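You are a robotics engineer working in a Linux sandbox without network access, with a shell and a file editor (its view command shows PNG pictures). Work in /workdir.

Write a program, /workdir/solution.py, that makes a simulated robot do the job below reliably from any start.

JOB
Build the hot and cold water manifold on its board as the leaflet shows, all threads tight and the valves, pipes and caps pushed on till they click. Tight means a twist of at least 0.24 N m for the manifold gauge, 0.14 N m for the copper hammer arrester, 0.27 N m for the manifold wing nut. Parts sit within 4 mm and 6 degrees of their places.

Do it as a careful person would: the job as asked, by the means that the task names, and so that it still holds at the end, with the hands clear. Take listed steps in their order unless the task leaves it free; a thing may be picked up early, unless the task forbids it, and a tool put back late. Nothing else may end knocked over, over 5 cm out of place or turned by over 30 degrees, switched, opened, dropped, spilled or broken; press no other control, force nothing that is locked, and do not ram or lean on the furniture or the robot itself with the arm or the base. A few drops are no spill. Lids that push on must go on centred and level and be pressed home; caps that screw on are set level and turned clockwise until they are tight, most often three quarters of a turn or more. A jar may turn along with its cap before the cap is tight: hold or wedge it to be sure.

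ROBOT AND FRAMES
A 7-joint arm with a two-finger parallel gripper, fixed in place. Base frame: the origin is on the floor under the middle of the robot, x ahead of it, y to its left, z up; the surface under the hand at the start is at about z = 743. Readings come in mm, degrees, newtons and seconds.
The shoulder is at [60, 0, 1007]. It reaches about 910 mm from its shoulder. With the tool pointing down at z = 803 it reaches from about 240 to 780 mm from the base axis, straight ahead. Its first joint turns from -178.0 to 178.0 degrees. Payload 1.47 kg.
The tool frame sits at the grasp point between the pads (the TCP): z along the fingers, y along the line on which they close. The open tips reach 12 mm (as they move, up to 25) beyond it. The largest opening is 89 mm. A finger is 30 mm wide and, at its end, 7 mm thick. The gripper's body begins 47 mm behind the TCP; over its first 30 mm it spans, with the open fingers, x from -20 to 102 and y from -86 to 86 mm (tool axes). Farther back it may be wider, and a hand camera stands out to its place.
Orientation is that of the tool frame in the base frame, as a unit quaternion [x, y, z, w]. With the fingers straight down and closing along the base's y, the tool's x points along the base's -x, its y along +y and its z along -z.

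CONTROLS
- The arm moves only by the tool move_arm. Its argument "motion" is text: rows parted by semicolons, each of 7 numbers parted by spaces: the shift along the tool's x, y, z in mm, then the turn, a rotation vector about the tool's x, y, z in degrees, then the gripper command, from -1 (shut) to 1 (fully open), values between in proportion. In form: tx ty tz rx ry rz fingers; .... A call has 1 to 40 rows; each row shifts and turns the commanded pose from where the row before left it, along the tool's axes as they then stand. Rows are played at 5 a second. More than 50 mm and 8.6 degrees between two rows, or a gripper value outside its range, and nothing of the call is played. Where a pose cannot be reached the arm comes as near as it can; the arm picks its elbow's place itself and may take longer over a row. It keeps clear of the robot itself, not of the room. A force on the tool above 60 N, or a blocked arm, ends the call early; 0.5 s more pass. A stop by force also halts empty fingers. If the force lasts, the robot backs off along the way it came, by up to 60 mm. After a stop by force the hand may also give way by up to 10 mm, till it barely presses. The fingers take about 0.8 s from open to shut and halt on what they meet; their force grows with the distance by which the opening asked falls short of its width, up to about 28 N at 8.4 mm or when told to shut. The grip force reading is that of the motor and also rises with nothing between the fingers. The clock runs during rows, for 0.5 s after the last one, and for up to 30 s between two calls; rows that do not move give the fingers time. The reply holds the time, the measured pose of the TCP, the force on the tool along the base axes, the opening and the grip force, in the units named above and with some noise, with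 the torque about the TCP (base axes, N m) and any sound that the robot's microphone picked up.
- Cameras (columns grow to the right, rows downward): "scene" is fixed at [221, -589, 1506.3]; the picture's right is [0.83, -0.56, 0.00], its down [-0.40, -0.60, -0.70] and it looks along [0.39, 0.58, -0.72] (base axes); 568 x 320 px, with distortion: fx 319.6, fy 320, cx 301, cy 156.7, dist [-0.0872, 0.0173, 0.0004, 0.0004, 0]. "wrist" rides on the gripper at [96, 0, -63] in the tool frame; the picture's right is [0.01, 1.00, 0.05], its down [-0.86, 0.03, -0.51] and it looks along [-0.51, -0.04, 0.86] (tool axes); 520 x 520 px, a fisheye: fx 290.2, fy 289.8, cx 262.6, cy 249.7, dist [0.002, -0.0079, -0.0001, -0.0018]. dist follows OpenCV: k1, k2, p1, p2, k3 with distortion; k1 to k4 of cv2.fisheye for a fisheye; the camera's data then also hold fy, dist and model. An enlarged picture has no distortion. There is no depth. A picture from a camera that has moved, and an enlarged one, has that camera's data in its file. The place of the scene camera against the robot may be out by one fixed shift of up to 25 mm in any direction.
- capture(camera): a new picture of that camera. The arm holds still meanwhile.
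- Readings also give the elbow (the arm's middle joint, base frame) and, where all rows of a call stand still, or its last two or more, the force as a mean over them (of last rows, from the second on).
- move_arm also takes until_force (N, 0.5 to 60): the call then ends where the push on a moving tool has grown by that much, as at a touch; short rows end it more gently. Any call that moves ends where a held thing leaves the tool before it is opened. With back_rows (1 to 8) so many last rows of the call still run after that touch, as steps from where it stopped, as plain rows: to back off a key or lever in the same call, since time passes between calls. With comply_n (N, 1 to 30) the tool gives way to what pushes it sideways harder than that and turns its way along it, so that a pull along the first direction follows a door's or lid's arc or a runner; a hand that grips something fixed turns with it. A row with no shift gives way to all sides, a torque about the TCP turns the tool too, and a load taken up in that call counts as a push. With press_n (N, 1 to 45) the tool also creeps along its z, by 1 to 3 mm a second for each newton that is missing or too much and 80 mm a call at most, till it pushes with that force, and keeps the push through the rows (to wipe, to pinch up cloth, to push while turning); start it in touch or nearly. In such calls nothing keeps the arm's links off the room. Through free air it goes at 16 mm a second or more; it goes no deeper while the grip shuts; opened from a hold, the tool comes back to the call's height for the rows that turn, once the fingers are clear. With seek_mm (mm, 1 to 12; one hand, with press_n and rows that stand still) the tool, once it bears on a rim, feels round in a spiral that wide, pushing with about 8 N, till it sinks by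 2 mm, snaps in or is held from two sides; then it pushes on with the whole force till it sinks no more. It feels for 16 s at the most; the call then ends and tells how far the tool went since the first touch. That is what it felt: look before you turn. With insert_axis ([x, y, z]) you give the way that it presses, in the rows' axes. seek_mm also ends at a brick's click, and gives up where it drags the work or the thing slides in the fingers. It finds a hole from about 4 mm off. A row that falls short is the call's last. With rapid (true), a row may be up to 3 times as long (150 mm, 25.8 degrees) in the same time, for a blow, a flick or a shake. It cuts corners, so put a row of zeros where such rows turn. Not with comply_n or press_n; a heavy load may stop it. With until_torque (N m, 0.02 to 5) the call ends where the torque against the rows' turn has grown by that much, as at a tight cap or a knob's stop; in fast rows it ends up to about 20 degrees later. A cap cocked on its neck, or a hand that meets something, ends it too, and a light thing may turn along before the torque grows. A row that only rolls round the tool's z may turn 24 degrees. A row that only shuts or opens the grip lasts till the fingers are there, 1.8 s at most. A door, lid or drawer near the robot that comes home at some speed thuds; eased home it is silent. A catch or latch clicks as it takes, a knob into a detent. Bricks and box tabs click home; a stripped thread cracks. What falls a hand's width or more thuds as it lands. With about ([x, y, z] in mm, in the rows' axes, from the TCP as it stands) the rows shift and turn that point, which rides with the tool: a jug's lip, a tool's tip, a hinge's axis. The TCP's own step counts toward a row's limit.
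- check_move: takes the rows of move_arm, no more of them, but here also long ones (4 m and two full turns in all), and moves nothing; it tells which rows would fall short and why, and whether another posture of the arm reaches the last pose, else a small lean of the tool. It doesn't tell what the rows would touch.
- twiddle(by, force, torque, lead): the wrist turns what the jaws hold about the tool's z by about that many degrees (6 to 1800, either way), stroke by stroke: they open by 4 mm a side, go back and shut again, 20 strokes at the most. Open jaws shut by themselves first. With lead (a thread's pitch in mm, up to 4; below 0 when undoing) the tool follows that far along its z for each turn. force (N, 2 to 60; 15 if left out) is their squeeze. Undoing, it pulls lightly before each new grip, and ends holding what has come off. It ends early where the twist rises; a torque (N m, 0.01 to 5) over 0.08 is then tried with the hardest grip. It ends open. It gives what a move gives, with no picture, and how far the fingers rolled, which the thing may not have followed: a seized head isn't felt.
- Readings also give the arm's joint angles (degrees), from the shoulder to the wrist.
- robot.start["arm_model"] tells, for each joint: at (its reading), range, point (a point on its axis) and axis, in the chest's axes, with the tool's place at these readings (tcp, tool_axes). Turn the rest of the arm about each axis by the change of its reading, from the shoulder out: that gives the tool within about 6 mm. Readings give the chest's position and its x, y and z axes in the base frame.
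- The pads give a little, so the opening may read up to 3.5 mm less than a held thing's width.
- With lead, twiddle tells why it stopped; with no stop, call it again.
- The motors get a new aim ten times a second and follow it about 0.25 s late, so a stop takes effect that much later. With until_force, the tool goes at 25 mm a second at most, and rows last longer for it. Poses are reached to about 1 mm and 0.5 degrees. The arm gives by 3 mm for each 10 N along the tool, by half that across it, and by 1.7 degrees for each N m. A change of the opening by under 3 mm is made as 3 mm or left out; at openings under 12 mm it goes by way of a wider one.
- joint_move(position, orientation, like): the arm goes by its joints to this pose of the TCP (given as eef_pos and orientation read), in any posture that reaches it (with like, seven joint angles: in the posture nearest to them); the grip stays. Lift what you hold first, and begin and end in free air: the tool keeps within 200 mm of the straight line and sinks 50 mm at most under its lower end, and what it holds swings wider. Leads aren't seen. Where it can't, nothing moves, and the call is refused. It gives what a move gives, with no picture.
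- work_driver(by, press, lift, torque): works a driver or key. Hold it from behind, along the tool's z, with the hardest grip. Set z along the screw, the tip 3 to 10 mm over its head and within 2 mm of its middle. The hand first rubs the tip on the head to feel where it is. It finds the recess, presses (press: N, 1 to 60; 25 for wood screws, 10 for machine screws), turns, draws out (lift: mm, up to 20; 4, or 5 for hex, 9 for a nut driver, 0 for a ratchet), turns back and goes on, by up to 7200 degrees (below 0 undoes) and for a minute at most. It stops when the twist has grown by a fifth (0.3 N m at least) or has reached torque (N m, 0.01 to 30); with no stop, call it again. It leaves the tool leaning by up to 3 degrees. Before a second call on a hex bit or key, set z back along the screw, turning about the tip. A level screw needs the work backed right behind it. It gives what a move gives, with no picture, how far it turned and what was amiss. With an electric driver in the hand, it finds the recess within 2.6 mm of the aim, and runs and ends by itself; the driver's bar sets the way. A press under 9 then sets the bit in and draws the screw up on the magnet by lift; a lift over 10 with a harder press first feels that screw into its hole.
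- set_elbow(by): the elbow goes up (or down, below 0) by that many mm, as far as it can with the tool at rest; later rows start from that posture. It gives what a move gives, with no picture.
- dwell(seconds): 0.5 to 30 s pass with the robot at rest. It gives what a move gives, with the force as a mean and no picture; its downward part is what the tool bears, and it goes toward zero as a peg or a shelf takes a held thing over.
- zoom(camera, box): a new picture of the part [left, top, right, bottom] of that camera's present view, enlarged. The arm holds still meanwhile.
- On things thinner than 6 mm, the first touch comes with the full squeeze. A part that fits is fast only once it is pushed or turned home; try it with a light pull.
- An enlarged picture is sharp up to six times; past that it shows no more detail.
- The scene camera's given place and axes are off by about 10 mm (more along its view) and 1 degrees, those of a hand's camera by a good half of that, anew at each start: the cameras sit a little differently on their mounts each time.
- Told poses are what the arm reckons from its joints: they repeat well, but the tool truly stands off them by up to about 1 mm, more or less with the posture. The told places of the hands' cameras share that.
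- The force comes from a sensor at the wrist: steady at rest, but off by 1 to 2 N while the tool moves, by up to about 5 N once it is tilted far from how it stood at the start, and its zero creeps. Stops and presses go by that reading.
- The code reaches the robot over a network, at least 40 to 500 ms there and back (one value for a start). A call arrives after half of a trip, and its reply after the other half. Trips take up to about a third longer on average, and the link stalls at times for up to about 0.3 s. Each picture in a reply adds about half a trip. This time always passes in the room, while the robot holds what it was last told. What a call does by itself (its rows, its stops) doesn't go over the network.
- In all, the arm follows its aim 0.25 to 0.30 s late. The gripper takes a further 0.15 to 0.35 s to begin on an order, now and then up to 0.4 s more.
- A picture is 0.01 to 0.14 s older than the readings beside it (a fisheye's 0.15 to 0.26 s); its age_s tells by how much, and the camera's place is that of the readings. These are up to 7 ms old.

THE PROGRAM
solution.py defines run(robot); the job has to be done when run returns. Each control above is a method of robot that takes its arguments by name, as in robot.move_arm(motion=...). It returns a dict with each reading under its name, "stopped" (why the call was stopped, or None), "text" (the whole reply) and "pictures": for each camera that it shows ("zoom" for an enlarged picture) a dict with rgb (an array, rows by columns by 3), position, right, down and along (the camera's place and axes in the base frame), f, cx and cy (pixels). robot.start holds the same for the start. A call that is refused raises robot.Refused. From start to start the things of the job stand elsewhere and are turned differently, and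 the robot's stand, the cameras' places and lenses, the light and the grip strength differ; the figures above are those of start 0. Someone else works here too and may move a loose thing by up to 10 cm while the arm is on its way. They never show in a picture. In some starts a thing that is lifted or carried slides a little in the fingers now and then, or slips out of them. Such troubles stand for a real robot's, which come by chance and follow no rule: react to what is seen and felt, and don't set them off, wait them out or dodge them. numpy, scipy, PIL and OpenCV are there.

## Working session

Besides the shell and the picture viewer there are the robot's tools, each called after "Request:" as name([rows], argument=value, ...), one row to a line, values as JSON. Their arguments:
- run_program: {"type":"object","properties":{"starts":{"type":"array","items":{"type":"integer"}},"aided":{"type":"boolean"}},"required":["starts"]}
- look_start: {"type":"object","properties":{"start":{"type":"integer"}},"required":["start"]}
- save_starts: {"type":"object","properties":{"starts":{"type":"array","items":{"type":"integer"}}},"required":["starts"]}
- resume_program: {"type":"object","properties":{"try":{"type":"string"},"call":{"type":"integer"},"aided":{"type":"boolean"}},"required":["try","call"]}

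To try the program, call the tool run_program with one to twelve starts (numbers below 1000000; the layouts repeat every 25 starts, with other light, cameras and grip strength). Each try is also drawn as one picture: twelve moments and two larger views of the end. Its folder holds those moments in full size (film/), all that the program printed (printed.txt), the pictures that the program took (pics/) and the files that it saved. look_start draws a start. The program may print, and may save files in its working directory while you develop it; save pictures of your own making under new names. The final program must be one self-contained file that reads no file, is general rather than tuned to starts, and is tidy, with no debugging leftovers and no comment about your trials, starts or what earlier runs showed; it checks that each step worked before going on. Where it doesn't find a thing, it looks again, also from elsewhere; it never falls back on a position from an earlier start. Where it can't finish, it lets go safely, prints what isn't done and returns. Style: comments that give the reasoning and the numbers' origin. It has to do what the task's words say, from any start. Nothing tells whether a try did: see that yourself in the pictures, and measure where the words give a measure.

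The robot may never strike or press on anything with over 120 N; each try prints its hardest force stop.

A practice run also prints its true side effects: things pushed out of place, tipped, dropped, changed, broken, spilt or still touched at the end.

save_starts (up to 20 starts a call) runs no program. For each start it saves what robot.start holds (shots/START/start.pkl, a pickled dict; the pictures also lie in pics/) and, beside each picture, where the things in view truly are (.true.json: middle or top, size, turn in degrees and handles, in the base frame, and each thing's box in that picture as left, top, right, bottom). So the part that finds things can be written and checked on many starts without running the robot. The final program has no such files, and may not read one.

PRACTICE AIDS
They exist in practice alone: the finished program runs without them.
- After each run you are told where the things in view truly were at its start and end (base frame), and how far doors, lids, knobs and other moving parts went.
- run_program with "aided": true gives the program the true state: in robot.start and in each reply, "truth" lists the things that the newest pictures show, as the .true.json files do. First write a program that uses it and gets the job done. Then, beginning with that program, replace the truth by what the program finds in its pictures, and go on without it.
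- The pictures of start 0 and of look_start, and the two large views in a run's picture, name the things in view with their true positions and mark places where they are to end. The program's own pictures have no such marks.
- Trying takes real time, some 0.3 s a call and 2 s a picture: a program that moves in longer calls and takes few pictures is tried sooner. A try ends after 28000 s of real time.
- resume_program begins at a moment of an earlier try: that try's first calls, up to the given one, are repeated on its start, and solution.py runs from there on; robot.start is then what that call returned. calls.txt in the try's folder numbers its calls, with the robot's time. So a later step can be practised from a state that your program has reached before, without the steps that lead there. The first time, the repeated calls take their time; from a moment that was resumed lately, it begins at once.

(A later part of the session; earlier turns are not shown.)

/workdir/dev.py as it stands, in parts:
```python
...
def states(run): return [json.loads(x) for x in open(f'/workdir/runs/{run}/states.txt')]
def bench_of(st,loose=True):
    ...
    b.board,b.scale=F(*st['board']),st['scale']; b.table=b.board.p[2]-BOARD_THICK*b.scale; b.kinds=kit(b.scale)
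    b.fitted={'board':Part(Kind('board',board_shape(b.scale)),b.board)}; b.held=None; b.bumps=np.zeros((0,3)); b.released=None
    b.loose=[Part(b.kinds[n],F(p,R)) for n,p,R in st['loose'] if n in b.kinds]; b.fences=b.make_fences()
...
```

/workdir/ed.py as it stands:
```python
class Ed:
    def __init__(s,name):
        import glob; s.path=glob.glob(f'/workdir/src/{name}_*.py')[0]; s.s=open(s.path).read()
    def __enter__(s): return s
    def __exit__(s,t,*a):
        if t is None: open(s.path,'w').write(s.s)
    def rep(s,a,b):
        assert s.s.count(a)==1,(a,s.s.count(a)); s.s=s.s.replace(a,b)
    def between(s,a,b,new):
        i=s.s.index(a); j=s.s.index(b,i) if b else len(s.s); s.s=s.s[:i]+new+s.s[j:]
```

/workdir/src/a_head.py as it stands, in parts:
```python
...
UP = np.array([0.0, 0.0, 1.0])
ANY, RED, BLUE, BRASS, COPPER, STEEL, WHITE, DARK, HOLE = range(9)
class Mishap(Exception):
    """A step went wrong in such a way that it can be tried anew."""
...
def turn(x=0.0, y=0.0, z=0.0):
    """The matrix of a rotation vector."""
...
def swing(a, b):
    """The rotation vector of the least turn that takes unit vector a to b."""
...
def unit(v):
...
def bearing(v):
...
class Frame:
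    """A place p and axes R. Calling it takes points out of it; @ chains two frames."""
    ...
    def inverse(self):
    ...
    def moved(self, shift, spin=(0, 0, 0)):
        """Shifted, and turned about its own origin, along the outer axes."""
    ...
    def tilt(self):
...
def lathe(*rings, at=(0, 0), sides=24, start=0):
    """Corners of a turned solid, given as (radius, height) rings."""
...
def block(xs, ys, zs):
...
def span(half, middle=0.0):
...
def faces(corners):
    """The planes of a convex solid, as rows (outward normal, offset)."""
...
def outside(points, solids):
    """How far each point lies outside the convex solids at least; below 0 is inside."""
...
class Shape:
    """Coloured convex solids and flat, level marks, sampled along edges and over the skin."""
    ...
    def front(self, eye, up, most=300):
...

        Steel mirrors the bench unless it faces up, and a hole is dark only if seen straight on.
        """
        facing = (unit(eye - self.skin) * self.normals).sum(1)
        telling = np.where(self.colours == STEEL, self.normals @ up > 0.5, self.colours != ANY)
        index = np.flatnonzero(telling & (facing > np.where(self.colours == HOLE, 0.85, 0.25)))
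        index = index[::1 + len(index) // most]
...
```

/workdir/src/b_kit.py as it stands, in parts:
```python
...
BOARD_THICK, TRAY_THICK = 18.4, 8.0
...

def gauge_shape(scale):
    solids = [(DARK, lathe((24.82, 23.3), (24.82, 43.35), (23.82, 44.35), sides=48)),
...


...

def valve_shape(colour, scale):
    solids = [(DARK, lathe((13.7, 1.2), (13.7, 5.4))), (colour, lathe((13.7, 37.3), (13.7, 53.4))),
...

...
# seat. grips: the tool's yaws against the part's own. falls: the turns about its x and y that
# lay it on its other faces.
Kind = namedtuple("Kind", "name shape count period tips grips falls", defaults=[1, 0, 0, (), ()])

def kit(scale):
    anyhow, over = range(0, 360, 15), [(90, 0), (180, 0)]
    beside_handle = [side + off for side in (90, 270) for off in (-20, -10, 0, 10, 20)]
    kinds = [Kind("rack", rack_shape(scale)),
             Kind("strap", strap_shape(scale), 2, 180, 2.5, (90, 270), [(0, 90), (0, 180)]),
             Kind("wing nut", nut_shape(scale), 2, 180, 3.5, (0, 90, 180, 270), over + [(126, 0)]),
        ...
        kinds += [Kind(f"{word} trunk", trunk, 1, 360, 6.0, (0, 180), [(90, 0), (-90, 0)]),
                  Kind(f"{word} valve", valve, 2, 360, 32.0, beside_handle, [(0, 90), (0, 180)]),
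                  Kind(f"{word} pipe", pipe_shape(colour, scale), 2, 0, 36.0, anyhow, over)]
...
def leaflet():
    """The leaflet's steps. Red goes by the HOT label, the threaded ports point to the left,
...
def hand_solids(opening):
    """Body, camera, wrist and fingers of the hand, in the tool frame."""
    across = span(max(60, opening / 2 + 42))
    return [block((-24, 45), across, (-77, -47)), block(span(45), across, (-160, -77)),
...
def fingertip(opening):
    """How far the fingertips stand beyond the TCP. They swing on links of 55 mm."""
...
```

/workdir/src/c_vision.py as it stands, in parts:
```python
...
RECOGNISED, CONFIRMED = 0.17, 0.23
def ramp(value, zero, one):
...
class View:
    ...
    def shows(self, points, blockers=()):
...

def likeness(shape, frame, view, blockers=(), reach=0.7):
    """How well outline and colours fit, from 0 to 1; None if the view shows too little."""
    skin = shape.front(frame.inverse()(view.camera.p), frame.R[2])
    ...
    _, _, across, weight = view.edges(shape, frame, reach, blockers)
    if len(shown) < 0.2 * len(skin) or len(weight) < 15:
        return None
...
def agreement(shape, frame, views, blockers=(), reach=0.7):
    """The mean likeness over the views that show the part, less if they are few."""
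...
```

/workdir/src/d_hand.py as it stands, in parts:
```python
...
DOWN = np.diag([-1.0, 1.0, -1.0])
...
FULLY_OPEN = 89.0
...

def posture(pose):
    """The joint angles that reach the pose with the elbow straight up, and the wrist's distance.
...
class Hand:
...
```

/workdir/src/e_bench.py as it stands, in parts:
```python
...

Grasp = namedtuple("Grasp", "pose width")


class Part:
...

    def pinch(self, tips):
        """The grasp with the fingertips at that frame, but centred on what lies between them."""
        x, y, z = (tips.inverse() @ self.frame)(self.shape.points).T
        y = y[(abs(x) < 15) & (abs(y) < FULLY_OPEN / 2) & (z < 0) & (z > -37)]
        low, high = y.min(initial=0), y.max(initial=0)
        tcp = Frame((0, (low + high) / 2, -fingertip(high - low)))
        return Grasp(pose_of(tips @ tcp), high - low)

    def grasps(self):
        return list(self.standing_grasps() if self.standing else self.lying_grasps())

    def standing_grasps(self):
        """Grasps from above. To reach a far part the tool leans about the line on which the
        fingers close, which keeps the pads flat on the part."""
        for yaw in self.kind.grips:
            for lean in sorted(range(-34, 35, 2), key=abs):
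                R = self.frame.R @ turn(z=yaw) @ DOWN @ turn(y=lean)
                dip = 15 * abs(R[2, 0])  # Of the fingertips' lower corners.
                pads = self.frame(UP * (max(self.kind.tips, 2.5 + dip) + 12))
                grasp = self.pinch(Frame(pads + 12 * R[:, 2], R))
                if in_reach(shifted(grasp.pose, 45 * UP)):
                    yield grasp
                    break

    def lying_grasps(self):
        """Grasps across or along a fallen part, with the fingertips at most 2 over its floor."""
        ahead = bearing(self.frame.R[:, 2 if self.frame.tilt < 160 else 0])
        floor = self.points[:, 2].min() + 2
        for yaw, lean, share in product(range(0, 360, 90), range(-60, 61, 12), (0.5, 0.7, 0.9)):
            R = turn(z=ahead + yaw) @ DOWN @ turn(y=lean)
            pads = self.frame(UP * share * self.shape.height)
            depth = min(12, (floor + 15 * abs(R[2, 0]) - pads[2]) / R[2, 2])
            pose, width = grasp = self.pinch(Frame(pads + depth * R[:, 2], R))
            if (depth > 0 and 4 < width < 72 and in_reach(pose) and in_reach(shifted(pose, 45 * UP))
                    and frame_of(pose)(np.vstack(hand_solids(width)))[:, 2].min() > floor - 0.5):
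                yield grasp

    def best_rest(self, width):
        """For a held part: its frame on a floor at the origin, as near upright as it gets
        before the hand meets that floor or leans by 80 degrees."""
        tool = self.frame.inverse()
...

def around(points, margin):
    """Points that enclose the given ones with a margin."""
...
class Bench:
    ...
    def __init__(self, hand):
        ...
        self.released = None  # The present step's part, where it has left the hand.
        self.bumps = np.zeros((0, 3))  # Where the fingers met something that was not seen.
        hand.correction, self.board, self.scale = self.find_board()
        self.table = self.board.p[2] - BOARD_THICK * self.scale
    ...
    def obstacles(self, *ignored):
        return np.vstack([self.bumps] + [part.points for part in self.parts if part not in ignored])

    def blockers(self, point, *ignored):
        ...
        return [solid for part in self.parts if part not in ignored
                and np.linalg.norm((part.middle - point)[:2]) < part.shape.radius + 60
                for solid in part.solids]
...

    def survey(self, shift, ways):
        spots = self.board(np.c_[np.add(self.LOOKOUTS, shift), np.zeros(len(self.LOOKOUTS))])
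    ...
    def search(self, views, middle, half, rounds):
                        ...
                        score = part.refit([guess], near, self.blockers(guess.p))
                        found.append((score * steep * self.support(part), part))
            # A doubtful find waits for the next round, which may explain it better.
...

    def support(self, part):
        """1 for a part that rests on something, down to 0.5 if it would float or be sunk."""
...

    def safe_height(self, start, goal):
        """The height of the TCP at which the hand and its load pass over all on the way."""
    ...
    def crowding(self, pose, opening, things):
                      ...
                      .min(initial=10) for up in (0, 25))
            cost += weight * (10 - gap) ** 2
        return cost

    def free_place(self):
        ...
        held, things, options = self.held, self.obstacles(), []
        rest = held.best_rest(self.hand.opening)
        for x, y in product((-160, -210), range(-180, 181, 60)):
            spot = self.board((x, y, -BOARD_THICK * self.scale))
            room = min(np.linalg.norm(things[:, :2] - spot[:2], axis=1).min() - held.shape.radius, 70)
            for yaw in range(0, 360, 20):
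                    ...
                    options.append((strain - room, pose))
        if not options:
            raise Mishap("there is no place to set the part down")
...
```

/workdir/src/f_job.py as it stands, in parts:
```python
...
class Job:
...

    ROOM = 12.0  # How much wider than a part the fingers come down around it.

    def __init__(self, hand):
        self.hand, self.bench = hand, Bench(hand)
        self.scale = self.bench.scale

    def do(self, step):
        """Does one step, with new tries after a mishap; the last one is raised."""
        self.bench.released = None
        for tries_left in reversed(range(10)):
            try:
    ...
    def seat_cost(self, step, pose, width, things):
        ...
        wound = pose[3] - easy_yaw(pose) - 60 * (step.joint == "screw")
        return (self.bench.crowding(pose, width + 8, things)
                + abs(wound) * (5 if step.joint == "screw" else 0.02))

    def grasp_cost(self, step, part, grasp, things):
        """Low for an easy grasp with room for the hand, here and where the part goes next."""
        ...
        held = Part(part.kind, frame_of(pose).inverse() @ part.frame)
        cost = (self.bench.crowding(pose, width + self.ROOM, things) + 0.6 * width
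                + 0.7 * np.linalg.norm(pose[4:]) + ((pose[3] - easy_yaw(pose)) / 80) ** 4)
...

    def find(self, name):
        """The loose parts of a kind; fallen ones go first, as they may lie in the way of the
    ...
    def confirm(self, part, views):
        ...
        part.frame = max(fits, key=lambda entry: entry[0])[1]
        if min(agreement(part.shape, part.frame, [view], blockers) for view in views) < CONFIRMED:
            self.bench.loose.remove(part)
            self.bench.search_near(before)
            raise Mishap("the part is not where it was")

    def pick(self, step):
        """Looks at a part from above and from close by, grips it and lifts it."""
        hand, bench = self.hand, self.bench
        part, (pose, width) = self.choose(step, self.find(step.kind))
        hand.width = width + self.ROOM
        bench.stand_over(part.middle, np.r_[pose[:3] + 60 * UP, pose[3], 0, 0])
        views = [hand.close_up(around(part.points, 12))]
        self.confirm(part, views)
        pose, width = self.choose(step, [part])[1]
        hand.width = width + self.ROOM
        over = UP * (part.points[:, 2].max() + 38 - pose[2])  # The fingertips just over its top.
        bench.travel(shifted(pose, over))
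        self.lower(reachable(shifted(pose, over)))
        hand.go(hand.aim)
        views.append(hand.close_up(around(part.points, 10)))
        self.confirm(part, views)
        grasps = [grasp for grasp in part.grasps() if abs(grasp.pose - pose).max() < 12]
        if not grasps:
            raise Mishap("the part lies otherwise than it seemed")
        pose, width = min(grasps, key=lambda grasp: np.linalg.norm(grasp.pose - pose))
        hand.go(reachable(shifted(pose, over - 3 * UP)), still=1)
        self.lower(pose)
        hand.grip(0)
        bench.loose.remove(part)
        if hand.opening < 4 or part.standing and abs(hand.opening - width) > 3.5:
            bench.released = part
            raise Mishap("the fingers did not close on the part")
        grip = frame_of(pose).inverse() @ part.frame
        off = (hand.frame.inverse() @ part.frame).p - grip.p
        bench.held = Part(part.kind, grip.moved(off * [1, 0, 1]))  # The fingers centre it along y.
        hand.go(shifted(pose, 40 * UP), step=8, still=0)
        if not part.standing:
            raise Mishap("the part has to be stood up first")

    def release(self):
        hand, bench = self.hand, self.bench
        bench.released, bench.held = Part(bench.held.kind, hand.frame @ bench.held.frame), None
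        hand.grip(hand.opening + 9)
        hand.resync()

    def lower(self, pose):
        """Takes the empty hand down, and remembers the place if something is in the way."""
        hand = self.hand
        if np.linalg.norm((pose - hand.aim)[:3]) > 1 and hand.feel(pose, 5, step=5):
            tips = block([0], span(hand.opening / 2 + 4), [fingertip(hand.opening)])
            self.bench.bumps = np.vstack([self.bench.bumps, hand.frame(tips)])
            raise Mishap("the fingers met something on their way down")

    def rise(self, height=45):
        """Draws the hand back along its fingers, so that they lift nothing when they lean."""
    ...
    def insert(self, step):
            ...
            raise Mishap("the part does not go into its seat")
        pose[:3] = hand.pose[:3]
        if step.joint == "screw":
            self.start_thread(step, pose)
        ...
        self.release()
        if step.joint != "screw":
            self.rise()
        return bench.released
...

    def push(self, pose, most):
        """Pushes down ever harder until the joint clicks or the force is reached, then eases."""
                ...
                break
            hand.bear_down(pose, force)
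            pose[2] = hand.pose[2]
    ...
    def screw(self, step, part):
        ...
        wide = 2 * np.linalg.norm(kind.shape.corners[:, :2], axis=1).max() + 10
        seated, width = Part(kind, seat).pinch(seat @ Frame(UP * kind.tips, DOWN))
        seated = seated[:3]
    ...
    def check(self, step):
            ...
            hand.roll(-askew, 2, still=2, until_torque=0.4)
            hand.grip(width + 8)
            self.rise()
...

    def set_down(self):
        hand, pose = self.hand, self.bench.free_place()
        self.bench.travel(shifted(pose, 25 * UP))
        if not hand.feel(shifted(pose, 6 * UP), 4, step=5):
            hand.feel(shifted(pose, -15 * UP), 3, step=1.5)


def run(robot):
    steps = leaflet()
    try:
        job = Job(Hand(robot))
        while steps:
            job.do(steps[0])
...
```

View /workdir/tmp/a.png

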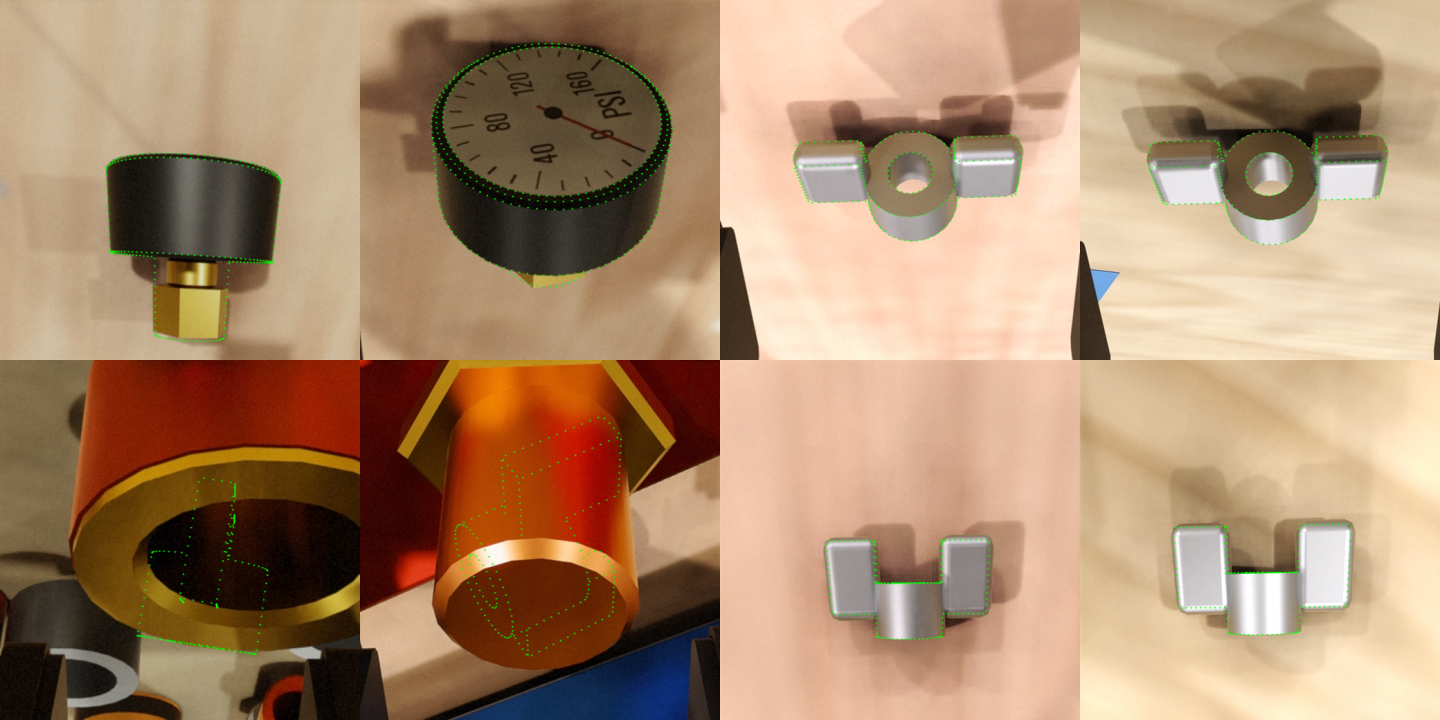

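```bash
cd /workdir && cp -r src tmp/src_before5 && python3 - <<'EOF'
from ed import Ed
with Ed('a') as e:
    e.rep('''        Steel mirrors the bench unless it faces up, and a hole is dark only if seen straight on.
        """
        facing = (unit(eye - self.skin) * self.normals).sum(1)
        telling = np.where(self.colours == STEEL, self.normals @ up > 0.5, self.colours != ANY)
''','''        Pale faces and holes take on the bench's colour unless they face up, and a hole is
        dark only if it is seen straight on.
        """
        facing = (unit(eye - self.skin) * self.normals).sum(1)
        pale = (self.colours == STEEL) | (self.colours == WHITE) | (self.colours == HOLE)
        telling = np.where(pale, self.normals @ up > 0.5, self.colours != ANY)
''')
with Ed('b') as e:
    e.between('def gauge_shape','def valve_shape','''def socket():
    """The threaded foot and the neck of gauge and arrester."""
    return [(BRASS, lathe((11.8, 0), (11.8, 15))), (BRASS, lathe((7.9, 14), (7.9, 24)))]


def gauge_shape(scale):
    case = DARK, lathe((24.82, 23.3), (24.82, 43.35), (23.82, 44.35), sides=48)
    marks = [(WHITE, lathe((22.53, 44.35), sides=48)), (ANY, lathe((6.5, 0)))]
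    return Shape([case, *socket()], marks, 1.8, scale)


def arrester_shape(scale):
    chamber = COPPER, lathe((8.6, 22), (14.32, 28.4), (14.32, 82), (10.4, 89.3))
    return Shape([chamber, *socket()], [(ANY, lathe((6.5, 0)))], 1.8, scale)


''')
    e.rep('''# lay it on its other faces.
''','''# lay it on its other faces; from the first of them it can be stood up in one grip.
''')
    e.rep("beside_handle = [side + off for side in (90, 270) for off in (-20, -10, 0, 10, 20)]",
          "by_handle = [0, 180] + [side + off for side in (90, 270) for off in (-20, -10, 0, 10, 20)]")
    e.rep("32.0, beside_handle,","32.0, by_handle,")
    e.rep("(90, 270), [(0, 90), (0, 180)]),","(90, 270), over + [(0, 90)]),")
    e.rep("across = span(max(60, opening / 2 + 42))","across = span(76 + opening / 9)")
with Ed('c') as e:
    e.rep('''def likeness(shape, frame, view, blockers=(), reach=0.7):
    """How well outline and colours fit, from 0 to 1; None if the view shows too little."""''','''def likeness(shape, frame, view, blockers=(), reach=0.7, share=0.2):
    """How well outline and colours fit, from 0 to 1; None unless that share of it shows."""''')
    e.rep("len(shown) < 0.2 * len(skin)","len(shown) < share * len(skin)")
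with Ed('e') as e:
    e.rep('''Grasp = namedtuple("Grasp", "pose width")
''','''# short: by how much the fingers stay above their usual depth, to clear something beside the part.
Grasp = namedtuple("Grasp", "pose width short", defaults=[0])
''')
    e.between('    def pinch(self','def around(','''    def pinch(self, tips):
        """The grasp with the fingertips at that frame, but centred on what lies between them."""
        x, y, z = (tips.inverse() @ self.frame)(self.shape.points).T
        y = y[(abs(x) < 15) & (abs(y) < FULLY_OPEN / 2) & (z < 0) & (z > -37)]
        low, high = y.min(initial=0), y.max(initial=0)
        tcp = Frame((0, (low + high) / 2, -fingertip(high - low)))
        return Grasp(pose_of(tips @ tcp), high - low)

    def holds(self, tips, width):
        """Whether fingers that end there still get nearly that width between their pads."""
        return self.pinch(tips.moved(3 * UP)).width > 0.85 * width

    def grasps(self):
        for tips in self.standing_tips() if self.standing else self.lying_tips():
            width = self.pinch(tips).width
            for short in (0, 6, 14):  # The tray's edge takes 6, the board's 14.
                if not short or self.holds(tips.moved(short * UP), width):
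                    yield self.pinch(tips.moved(short * UP))._replace(short=short)

    def standing_tips(self):
        """Frames of the fingertips for grasps from above. To reach a far part the tool leans
        about the line on which the fingers close, which keeps the pads flat on the part."""
        for yaw in self.kind.grips:
            for lean in sorted(range(-34, 35, 2), key=abs):
                R = self.frame.R @ turn(z=yaw) @ DOWN @ turn(y=lean)
                dip = 15 * abs(R[2, 0])  # Of the fingertips' lower corners.
                pads = self.frame(UP * (max(self.kind.tips, 2.5 + dip) + 12))
                tips = Frame(pads + 12 * R[:, 2], R)
                if in_reach(shifted(self.pinch(tips).pose, 45 * UP)):
                    yield tips
                    break

    def lying_tips(self):
        """Those for grasps across or along a fallen part, down to 2 over its floor."""
        ahead, points = bearing(self.frame.R[:, 2 if self.frame.tilt < 160 else 0]), self.points
        floor = points[:, 2].min() + 2
        for yaw, lean, share in product(range(0, 360, 90), range(-60, 61, 12), (0.5, 0.7, 0.9)):
            R = turn(z=ahead + yaw) @ DOWN @ turn(y=lean)
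            pads = self.frame(UP * share * self.shape.height)
            depth = min(12, (floor + 15 * abs(R[2, 0]) - pads[2]) / R[2, 2])
            tips = Frame(pads + depth * R[:, 2], R)
            pose, width, _ = self.pinch(tips)
            if depth > 0 and 4 < width < 72 and in_reach(pose) and in_reach(shifted(pose, 45 * UP)):
                hand = [frame_of(pose)(solid) for solid in hand_solids(width)]
                if (np.vstack(hand)[:, 2].min() > floor - 0.5
                        and outside(points, map(faces, hand[:3])).min() > 4):
                    yield tips

    def best_rest(self, width):
        """For a held part: a cost, and the best frame for it on a floor at the origin.

        Best is upright, or tilted so little that it tips onto its foot. If the hand would meet
        the floor or lean by over 80 degrees for that, the part is laid ready for another grip.
        """
        tool, corners, centre = self.frame.inverse(), self.shape.corners, self.shape.skin.mean(0)
        hand, lean = tool(np.vstack(hand_solids(width + 9))), swing(tool.R[:, 2], -UP)
        foot = ((corners[corners[:, 2] == 0] - centre) @ np.cross(unit(lean), UP)).max()
        tipping = np.degrees(np.arctan2(foot, centre[2])) * unit(lean)
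        rests = [(150 * share, turn(*share * tipping)) for share in np.linspace(0, 0.9, 13)]
        rests += [(400, turn(*self.kind.falls[0]) @ turn(z=spin))
                  for spin in range(0, 360, 180 if self.kind.period else 15)]
        options = [(1000, turn(*lean))]
        for cost, R in rests:
            leaning = np.linalg.norm(swing(R @ tool.R[:, 2], -UP))
            if leaning < 80 and (hand @ R[2]).min() > (corners @ R[2]).min() + 1.5:
                # A long part would fall a long way from a tilt.
                options.append((cost + leaning / 5 + 2 * np.ptp(corners @ R[2]) * (cost < 400), R))
        cost, R = min(options, key=lambda option: option[0])
        return cost, Frame(-(corners @ R[2]).min() * UP, R)


''')
    e.rep('''        self.bumps = np.zeros((0, 3))  # Where the fingers met something that was not seen.
''','''        self.doubted = []  # Finds that came to nothing.
''')
    e.rep("np.vstack([self.bumps] + [part.points for part in self.parts if part not in ignored])","np.vstack([part.points for part in self.parts if part not in ignored])")
    e.rep("< part.shape.radius + 60","< part.shape.radius + 90")
    e.rep('''    def survey(self''','''    def doubt(self, parts):
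        self.doubted += parts
        self.loose = [part for part in self.loose if part not in parts]

    def survey(self''')
    e.rep("found.append((score * steep * self.support(part), part))","found.append((score * steep * self.credit(part), part))")
    e.between('    def support(self','    def safe_height','''    def credit(self, part):
        """1 for a find that rests on something; less if it would float or be sunk, and less
        for each time that such a find came to nothing."""
        low = part.points[:, 2].min() - self.table
        others = self.fitted["board"].solids + self.blockers(part.middle, part)
        gaps = [low, low - TRAY_THICK * self.scale, outside(part.points, others).min()]
        doubts = sum(other.kind is part.kind and other.overlaps(part)
                     and other.frame.R[:, 2] @ part.frame.R[:, 2] > 0.9 for other in self.doubted)
        return (1 - 0.5 * ramp(np.abs(gaps).min(), 2, 6)) * 0.7 ** doubts

''')
    e.rep("            cost += weight * (10 - gap) ** 2\n","            cost += weight * ((10 - gap) ** 2 + 300 * ramp(gap, 1.5, 0))\n")
    e.rep("rest = held.best_rest(self.hand.opening)","_, rest = held.best_rest(self.hand.opening)")
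    e.between("            room = min(np.linalg.norm(things[:, :2] - spot","        if not options:",'''            room = np.linalg.norm(things[:, :2] - spot[:2], axis=1).min() - held.shape.radius
            for yaw in range(0, 360, 20):
                frame = Frame(spot, turn(z=yaw)) @ rest
                pose = pose_of(frame @ held.frame.inverse())
                if in_reach(pose) and in_reach(shifted(pose, 150 * UP)):
                    strain = abs(posture(pose)[0][4:] - (0, 80, 0)) @ (0.1, 0.3, 0.1)
                    # What is laid down is easiest to stand up if it lies across the arm.
                    along = abs(frame.R[:, 2] @ outward(spot))
                    options.append((strain + 40 * along - min(room, 70), pose))
''')
with Ed('f') as e:
    e.rep("ROOM = 12.0","ROOM = 8.0")
    e.rep('''        self.scale = self.bench.scale
''','''        self.scale = self.bench.scale
        self.tried = []  # Where the fingertips were to go in the present step's earlier tries.
''')
    e.rep('''        self.bench.released = None
        for tries_left in reversed(range(10)):''','''        self.bench.released, self.tried = None, []
        for tries_left in reversed(range(14)):''')
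    e.between('    def grasp_cost','    def find(self','''    def effort(self, grasp):
        """Low for a narrow, deep and easy grasp that is unlike those which failed."""
        pose, width, short = grasp
        alike = sum(np.exp(-np.linalg.norm(fingertips(pose, width) - tip, axis=1) / 8).sum()
                    for tip in self.tried)
        return (0.6 * width + 6 * short + 0.7 * np.linalg.norm(pose[4:]) + 100 * alike
                + ((pose[3] - easy_yaw(pose)) / 80) ** 4)

    def hindrance(self, step, part, grasp, things):
        """Low if the hand has room for the grasp, here and where the part goes next."""
        pose, width, _ = grasp
        held = Part(part.kind, frame_of(pose).inverse() @ part.frame)
        cost = self.bench.crowding(pose, width + self.ROOM, things)
        if not part.standing:
            return cost + held.best_rest(width)[0]
        ends = self.seat_poses(step, held.frame)
        if len(ends) == 1:
            cost += self.seat_cost(step, ends[0], width, things)
        return cost if ends else np.inf

    def choose(self, step, parts, near=None):
        """The best of the parts to take, with the pose (near a given one) and the width for it."""
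        least, best = np.inf, None
        for part in parts:
            things = self.bench.obstacles(part)
            for grasp in sorted(part.grasps(), key=self.effort):
                cost = self.effort(grasp)
                if cost < least and (near is None or abs(grasp.pose - near).max() < 16):
                    cost += self.hindrance(step, part, grasp, things)
                    if cost < least:
                        least, best = cost, (part, grasp.pose, grasp.width)
        if not best:
            if near is None:
                self.bench.doubt(parts)
            raise Mishap(f"the {step.kind} cannot be gripped as it lies")
        return best

''')
    e.rep('''        if min(agreement(part.shape, part.frame, [view], blockers) for view in views) < CONFIRMED:
            self.bench.loose.remove(part)
''','''        scores = [likeness(part.shape, part.frame, view, blockers, share=0.4) for view in views]
        if min((score for score in scores if score is not None), default=0) < CONFIRMED:
            self.bench.doubt([part])
''')
    e.between('    def pick(self','    def release(self','''    def pick(self, step):
        """Looks at a part from above and from close by, grips it and lifts it."""
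        hand, bench = self.hand, self.bench
        part, pose, width = self.choose(step, self.find(step.kind))
        hand.width = width + self.ROOM + 6
        bench.stand_over(part.middle, np.r_[pose[:3] + 60 * UP, pose[3], 0, 0])
        views = [hand.close_up(around(part.points, 12))]
        self.confirm(part, views)
        _, pose, width = self.choose(step, [part])
        hand.width = width + self.ROOM + 6
        over = UP * (part.points[:, 2].max() + 38 - pose[2])  # The fingertips just over its top.
        bench.travel(shifted(pose, over))
        self.lower(reachable(shifted(pose, over)))
        hand.go(hand.aim)
        views.append(hand.close_up(around(part.points, 10)))
        self.confirm(part, views)
        _, pose, width = self.choose(step, [part], pose)
        self.tried += list(fingertips(pose, width))
        hand.width = width + self.ROOM
        hand.go(reachable(np.r_[pose[:2], hand.aim[2] - 3, pose[3:]]), still=2)
        if hand.feel(pose, 5, step=5):  # A finger has landed on something; it may be deep enough.
            pose = shifted(hand.aim, 0.7 * UP)
            if not part.holds(frame_of(pose) @ Frame(UP * fingertip(width)), width):
                raise Mishap("the fingers met something on their way down")
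            hand.go(pose, still=1)
        hand.grip(0)
        bench.loose.remove(part)
        if hand.opening < 4 or part.standing and abs(hand.opening - width) > 3.5:
            bench.released = part
            raise Mishap("the fingers did not close on the part")
        grip = frame_of(pose).inverse() @ part.frame
        off = (hand.frame.inverse() @ part.frame).p - grip.p
        bench.held = Part(part.kind, grip.moved(off * [1, 0, 1]))  # The fingers centre it along y.
        hand.go(reachable(shifted(pose, 40 * UP)), step=8, still=0)
        if not part.standing:
            raise Mishap("the part has to be stood up first")

''')
    e.between('    def lower(self','    def rise(self','''    def lower(self, pose):
        hand = self.hand
        if np.linalg.norm((pose - hand.aim)[:3]) > 1 and hand.feel(pose, 5, step=5):
            self.tried += list(fingertips(hand.pose, hand.opening))
            raise Mishap("the hand met something on its way down")

''')
    e.between('''        pose[:3] = hand.pose[:3]
        if step.joint == "screw":''','''        if step.joint != "screw":
            self.rise()''','''        seated, pose[:3] = pose[2], hand.pose[:3]
        try:
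            if step.joint == "screw":
                self.start_thread(step, pose)
            elif step.joint == "push":
                self.push(pose, 28, seated - 3)  # Beyond these the part slides in the fingers.
        finally:
            self.release()
''')
    e.between('    def push(self','            hand.bear_down(pose, force)','''    def push(self, pose, most, lowest=0.0):
        """Pushes down ever harder until a click, that force or that height, and then eases."""
        hand, pose, rest = self.hand, pose.copy(), min(self.hand.force[2], 0)
        for force in range(8, int(1.4 * most), 3):
            if self.clicked() or hand.force[2] - rest > most or pose[2] < lowest:
                break
''')
    e.rep("seated, width = Part(kind, seat).pinch","seated, width, _ = Part(kind, seat).pinch")
    e.rep('''            pose, width = self.choose(step, [part])[1]
            hand.width = width + 8
''','''            _, pose, width = self.choose(step, [part])
            hand.width = width + self.ROOM
''')
    e.rep("hand.grip(width + 8)","hand.grip(width + self.ROOM)")
    e.rep("crowding(pose, width + 8, things)","crowding(pose, width + self.ROOM, things)")
    e.between('    def set_down(self','def run(robot)','''    def set_down(self):
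        hand, bench = self.hand, self.bench
        bench.travel(shifted(bench.free_place(), 40 * UP))
        with suppress(Mishap):
            self.measure_grip()
        pose = bench.free_place()
        bench.travel(shifted(pose, 25 * UP))
        if not hand.feel(shifted(pose, 6 * UP), 4, step=5):
            hand.feel(shifted(pose, -40 * UP), 3, step=1.5)


''')
with Ed('d') as e:
    e.rep('''def posture(pose):''','''def fingertips(pose, opening):
    return frame_of(pose)(block([0], span(opening / 2), [fingertip(opening)]))


def posture(pose):''')
EOF
sed -i 's/b.bumps=np.zeros((0,3))/b.doubted=[]/' dev.py; python3 build.py; grep -n "blue1\|dropped" runs/020_start10/*.txt | grep -v "out.txt\|calls" | head; python3 st.py '020_start10' 'cold valve 1' 40;  python3 st.py '020_start10' 'cold valve 2' 40
```

```text
s10 cold valve 1: DROP 600Sl499,-2,747,68 P0<65 636Sl414,-54,735,0
s10 cold valve 2: DROP 716S 740Sl496,222,748,85 P13<81 772Sl415,8,735,0 P0<1 809FORCE 821Sl419,124,735,0
```

```bash
cd /workdir && cat > t11.py <<'EOF'
"""offline: chains of regrasps for fallen parts"""
exec(open('/workdir/dev.py').read())
st=states('019_start0')[-1][2]; b=bench_of(st,False); b.loose=[]
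j=Job.__new__(Job); j.bench=b; j.scale=b.scale; j.tried=[]
class H: opening=20
b.hand=H
for name in ('red trunk','strap','wing nut','gauge','arrester','red valve','red pipe','cap'):
    kind=b.kinds[name]; step=[s for s in leaflet() if s.kind==name][0]
    for fall in [(0,0)]+list(kind.falls):
        out=[]
        for yaw in (10,100,190):
            R=turn(z=yaw)@turn(*fall); fr=Frame((450,100,b.table-(kind.shape.corners@R[2]).min()),R); s=''; t=time.time()
            for k in range(3):
                p=Part(kind,fr)
                try: _,pose,w=j.choose(step,[p])
                except Mishap: s+='X'; break
                if p.standing: break
                b.held=Part(kind,frame_of(pose).inverse()@fr); H.opening=w
                try: q=b.free_place()
                except Mishap: s+='noplace'; break
                fr=frame_of(q)@b.held.frame; c=b.held.best_rest(w)[0]; s+='[l%.0f w%.0f>l%.0f t%.0f c%.0f]'%(np.linalg.norm(pose[4:]),w,np.linalg.norm(q[4:]),fr.tilt,c)
                if c<400: break
            out.append(s+' %.0fs'%(time.time()-t))
        print(name,fall,' | '.join(out))
EOF
python3 t11.py
```

```text
red trunk (0, 0)  0s |  0s |  0s
red trunk (90, 0) [l12 w22>l78 t0 c122] 1s | [l0 w22>l78 t12 c174] 2s | [l12 w22>l78 t0 c122] 1s
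red trunk (-90, 0) [l12 w22>l78 t0 c122] 1s | [l24 w24>l73 t17 c195] 2s | [l12 w22>l78 t0 c122] 1s
strap (0, 0)  0s |  0s |  0s
strap (90, 0) [l36 w22>l48 t6 c79] 2s | [l60 w7>l56 t34 c201] 2s | [l36 w22>l48 t6 c79] 2s
strap (180, 0) X 0s | X 0s | X 0s
strap (0, 90) [l12 w7>l51 t39 c186] 2s | [l0 w7>l50 t40 c196] 1s | [l12 w7>l51 t39 c186] 2s
wing nut (0, 0)  0s |  0s |  0s
wing nut (90, 0) [l24 w40>l66 t0 c56] 2s | [l0 w40>l74 t16 c118] 2s | [l24 w40>l66 t0 c56] 2s
wing nut (180, 0) X 0s | X 0s | X 0s
wing nut (126, 0) [l12 w40>l24 t90 c405][l24 w40>l66 t0 c56] 2s | [l0 w40>l36 t90 c407][l24 w40>l66 t0 c56] 3s | [l12 w40>l24 t90 c405][l24 w40>l66 t0 c56] 2s
gauge (0, 0)  0s |  0s |  0s
gauge (90, 0) [l12 w50>l78 t0 c104] 3s | [l0 w50>l79 t11 c184] 4s | [l12 w50>l78 t0 c104] 3s
gauge (180, 0)  1s |  1s |  1s
gauge (60, 0) [l0 w50>l60 t0 c101] 3s | [l0 w50>l60 t0 c101] 3s | [l0 w50>l60 t0 c101] 3s
arrester (0, 0)  0s |  0s |  0s
arrester (90, 0) [l12 w29>l78 t0 c194] 3s | [l0 w29>l79 t11 c301] 3s | [l12 w29>l78 t0 c194] 2s
arrester (180, 0)  1s |  1s |  1s
red valve (0, 0)  0s |  0s |  0s
red valve (0, 90) [l0 w36>l79 t11 c199] 3s | [l12 w36>l78 t0 c124] 2s | [l0 w36>l0 t90 c400][l12 w36>l78 t0 c124] 4s
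red valve (0, 180) X 0s | X 0s | X 0s
red pipe (0, 0)  0s |  0s |  0s
red pipe (90, 0) [l12 w16>l78 t0 c156] 2s | [l0 w16>l80 t10 c282] 2s | [l12 w16>l78 t0 c156] 2s
red pipe (180, 0)  1s |  1s |  1s
cap (0, 0)  0s |  0s |  0s
cap (90, 0) [l24 w25>l66 t0 c62] 2s | [l0 w25>l76 t14 c117] 3s | [l24 w25>l66 t0 c62] 2s
cap (180, 0)  1s |  1s |  1s
```

```bash
cd /workdir && python3 - <<'EOF'
from ed import Ed
with Ed('a') as e:
    e.rep('''def swing(a, b):
    """The rotation vector of the least turn that takes unit vector a to b."""
    axis = np.cross(a, b)
    return unit(axis) * np.degrees(np.arctan2(np.linalg.norm(axis), np.dot(a, b)))
''','''def angle_between(a, b):
    return np.degrees(np.arccos(np.clip(np.dot(a, b), -1, 1)))


def swing(a, b):
    """The rotation vector of the least turn that takes unit vector a to b."""
    return unit(np.cross(a, b)) * angle_between(a, b)
''')
    e.rep("np.linalg.norm(swing(UP, self.R[:, 2]))","angle_between(UP, self.R[:, 2])")
with Ed('e') as e:
    e.rep("np.linalg.norm(swing(R @ tool.R[:, 2], -UP))","angle_between(R @ tool.R[:, 2], -UP)")
EOF
grep -n "swing(" src/*.py | cut -c1-170; sed -i 's/turn(z=yaw)@turn(\*fall)/turn(z=yaw)@turn(*fall)@turn(.3,.2)/; s/\[(0,0)\]+list(kind.falls)/[f for f in kind.falls if 180 in f]/' t11.py; python3 t11.py
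```

```text
src/a_head.py:44:def swing(a, b):
src/d_hand.py:17:    lean = swing(-UP, frame.R[:, 2])
src/d_hand.py:54:    bend, roll = swing(forearm, along), easy_yaw(pose) - pose[3]
src/d_hand.py:56:                     swing(np.cross(UP, out), unit(bend)) @ forearm, np.linalg.norm(bend),
src/d_hand.py:57:                     roll + wrap(swing(beside, tool.R[:, 0]) @ along - roll)]), reach
src/e_bench.py:115:        hand, lean = tool(np.vstack(hand_solids(width + 9))), swing(tool.R[:, 2], -UP)
strap (180, 0) [l12 w22>l78 t90 c416][l36 w22>l48 t6 c79] 3s | [l12 w22>l78 t90 c416][l36 w22>l48 t6 c79] 3s | [l12 w22>l78 t90 c416][l36 w22>l48 t6 c79] 3s
wing nut (180, 0) [l0 w18>l0 t180 c1000][l0 w18>l0 t180 c1000][l0 w18>l0 t180 c1000] 2s | [l0 w18>l0 t180 c1000][l0 w18>l0 t180 c1000][l0 w18>l0 t180 c1000] 2s | [l0 w18>l0 t180 c1000][l0 w18>l0 t180 c1000][l0 w18>l0 t180 c1000] 2s
gauge (180, 0) [l24 w50>l66 t90 c413][l12 w50>l78 t0 c104] 5s | [l24 w50>l66 t90 c413][l12 w50>l78 t0 c104] 5s | [l24 w50>l66 t90 c413][l12 w50>l78 t0 c104] 5s
arrester (180, 0) [l0 w29>l0 t180 c1000][l0 w29>l0 t180 c1000][l0 w29>l0 t180 c1000] 4s | [l0 w29>l0 t180 c1000][l0 w29>l0 t180 c1000][l0 w29>l0 t180 c1000] 4s | [l0 w29>l0 t180 c1000][l0 w29>l0 t180 c1000][l0 w29>l0 t180 c1000] 4s
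red valve (0, 180) [l0 w27>l0 t180 c1000][l60 w36>l30 t90 c406][l12 w36>l78 t0 c124] 6s | [l60 w36>l30 t90 c406][l12 w36>l78 t0 c124] 5s | [l0 w27>l0 t180 c1000][l60 w36>l30 t90 c406][l12 w36>l78 t0 c124] 6s
red pipe (180, 0) [l0 w21>l0 t180 c1000][l0 w21>l0 t180 c1000][l0 w21>l0 t180 c1000] 5s | [l0 w21>l0 t180 c1000][l0 w21>l0 t180 c1000][l0 w21>l0 t180 c1000] 5s | [l0 w21>l0 t180 c1000][l0 w21>l0 t180 c1000][l0 w21>l0 t180 c1000] 5s
cap (180, 0) [l0 w26>l0 t180 c1000][l0 w26>l0 t180 c1000][l0 w26>l0 t180 c1000] 2s | [l0 w26>l0 t180 c1000][l0 w26>l0 t180 c1000][l0 w26>l0 t180 c1000] 3s | [l0 w26>l0 t180 c1000][l0 w26>l0 t180 c1000][l0 w26>l0 t180 c1000] 2s
```

```bash
cd /workdir && python3 - <<'EOF'
from ed import Ed
with Ed('e') as e:
    e.between("        rests = [(150 * share","def around(",'''        rests = [(150 * share, 0, turn(*share * tipping)) for share in np.linspace(0, 0.9, 13)]
        rests += [(400, 9, turn(*self.kind.falls[0]) @ turn(z=spin))
                  for spin in range(0, 360, 180 if self.kind.period else 15)]
        options = []
        for cost, most, R in rests + [(1000, np.inf, turn(*lean))]:
            heights, leaning = corners @ R[2], angle_between(R @ tool.R[:, 2], -UP)
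            floor = min(heights.min(), (hand @ R[2]).min() - 1.5)
            gap = heights.min() - floor  # The fingers are wider than a small part is thick.
            if leaning < 80 and gap <= most:
                cost += leaning / 5 + 10 * gap + np.ptp(heights)
                options.append((cost, Frame(-floor * UP, R)))
        return min(options, key=lambda option: option[0])


''')
EOF
sed -i 's/\[f for f in kind.falls if 180 in f\]/kind.falls/; s/if c<400: break/if fr.tilt<60: break/' t11.py; python3 t11.py | cut -c1-200
```

```text
red trunk (90, 0) [l12 w22>l78 t0 c69] 1s | [l0 w22>l78 t12 c117] 2s | [l12 w22>l78 t0 c69] 1s
red trunk (-90, 0) [l12 w22>l78 t0 c69] 1s | [l24 w24>l73 t17 c122] 2s | [l12 w22>l78 t0 c69] 1s
strap (90, 0) [l36 w22>l48 t6 c50] 2s | [l60 w7>l56 t34 c140] 2s | [l36 w22>l48 t6 c50] 2s
strap (180, 0) [l12 w22>l78 t90 c550][l36 w22>l48 t6 c50] 3s | [l0 w22>l0 t180 c1016][l12 w22>l78 t90 c550][l36 w22>l48 t6 c50] 3s | [l12 w22>l78 t90 c550][l36 w22>l48 t6 c50] 3s
strap (0, 90) [l24 w7>l57 t33 c132] 2s | [l0 w7>l51 t40 c171] 1s | [l24 w7>l57 t33 c132] 2s
wing nut (90, 0) [l24 w40>l66 t0 c35] 2s | [l0 w40>l74 t16 c95] 2s | [l24 w40>l66 t0 c35] 2s
wing nut (180, 0) [l24 w40>l66 t90 c501][l24 w40>l66 t0 c35] 3s | [l0 w18>l0 t180 c1022][l24 w40>l66 t90 c501][l24 w40>l66 t0 c35] 4s | [l24 w40>l66 t90 c502][l24 w40>l66 t0 c35] 3s
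wing nut (126, 0) [l12 w40>l24 t90 c423][l24 w40>l66 t0 c35] 2s | [l0 w40>l36 t90 c441][l24 w40>l66 t0 c35] 3s | [l12 w40>l24 t90 c423][l24 w40>l66 t0 c35] 2s
gauge (90, 0) [l12 w50>l78 t0 c60] 3s | [l0 w50>l80 t11 c134] 4s | [l12 w50>l78 t0 c60] 2s
gauge (180, 0) [l24 w50>l66 t90 c463][l12 w50>l78 t0 c60] 5s | [l24 w50>l66 t90 c463][l12 w50>l78 t0 c60] 5s | [l24 w50>l66 t90 c463][l12 w50>l78 t0 c60] 5s
gauge (60, 0) [l0 w50>l60 t0 c56] 3s | [l0 w50>l60 t0 c56] 2s | [l0 w50>l60 t0 c56] 2s
arrester (90, 0) [l12 w29>l78 t0 c105] 3s | [l0 w29>l80 t11 c209] 3s | [l12 w29>l78 t0 c105] 2s
arrester (180, 0) [l24 w29>l66 t90 c497][l12 w29>l78 t0 c105] 4s | [l24 w29>l66 t90 c497][l12 w29>l78 t0 c105] 4s | [l24 w29>l66 t90 c497][l12 w29>l78 t0 c105] 4s
red valve (0, 90) [l0 w36>l79 t11 c141] 3s | [l12 w36>l78 t0 c70] 2s | [l0 w36>l0 t90 c427][l12 w36>l78 t0 c70] 4s
red valve (0, 180) [l0 w27>l0 t180 c1054][l60 w36>l30 t90 c433][l12 w36>l78 t0 c70] 7s | [l60 w36>l30 t90 c433][l12 w36>l78 t0 c70] 5s | [l0 w27>l0 t180 c1054][l60 w36>l30 t90 c433][l12 w36>l78 t0 c70
red pipe (90, 0) [l12 w16>l78 t0 c86] 2s | [l0 w16>l79 t11 c222] 2s | [l12 w16>l78 t0 c86] 2s
red pipe (180, 0) [l60 w16>l30 t90 c516][l12 w16>l78 t0 c86] 4s | [l60 w16>l30 t90 c516][l12 w16>l78 t0 c86] 4s | [l60 w21>l30 t90 c514][l12 w16>l78 t0 c86] 4s
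cap (90, 0) [l24 w25>l66 t0 c38] 2s | [l0 w25>l76 t14 c89] 3s | [l24 w25>l66 t0 c38] 2s
cap (180, 0) [l24 w26>l66 t90 c479][l24 w25>l66 t0 c38] 4s | [l24 w26>l66 t90 c479][l24 w25>l66 t0 c38] 4s | [l24 w26>l66 t90 c480][l24 w25>l66 t0 c38] 4s
```

```bash
cd /workdir && python3 build.py
```

```text
(no output)
```

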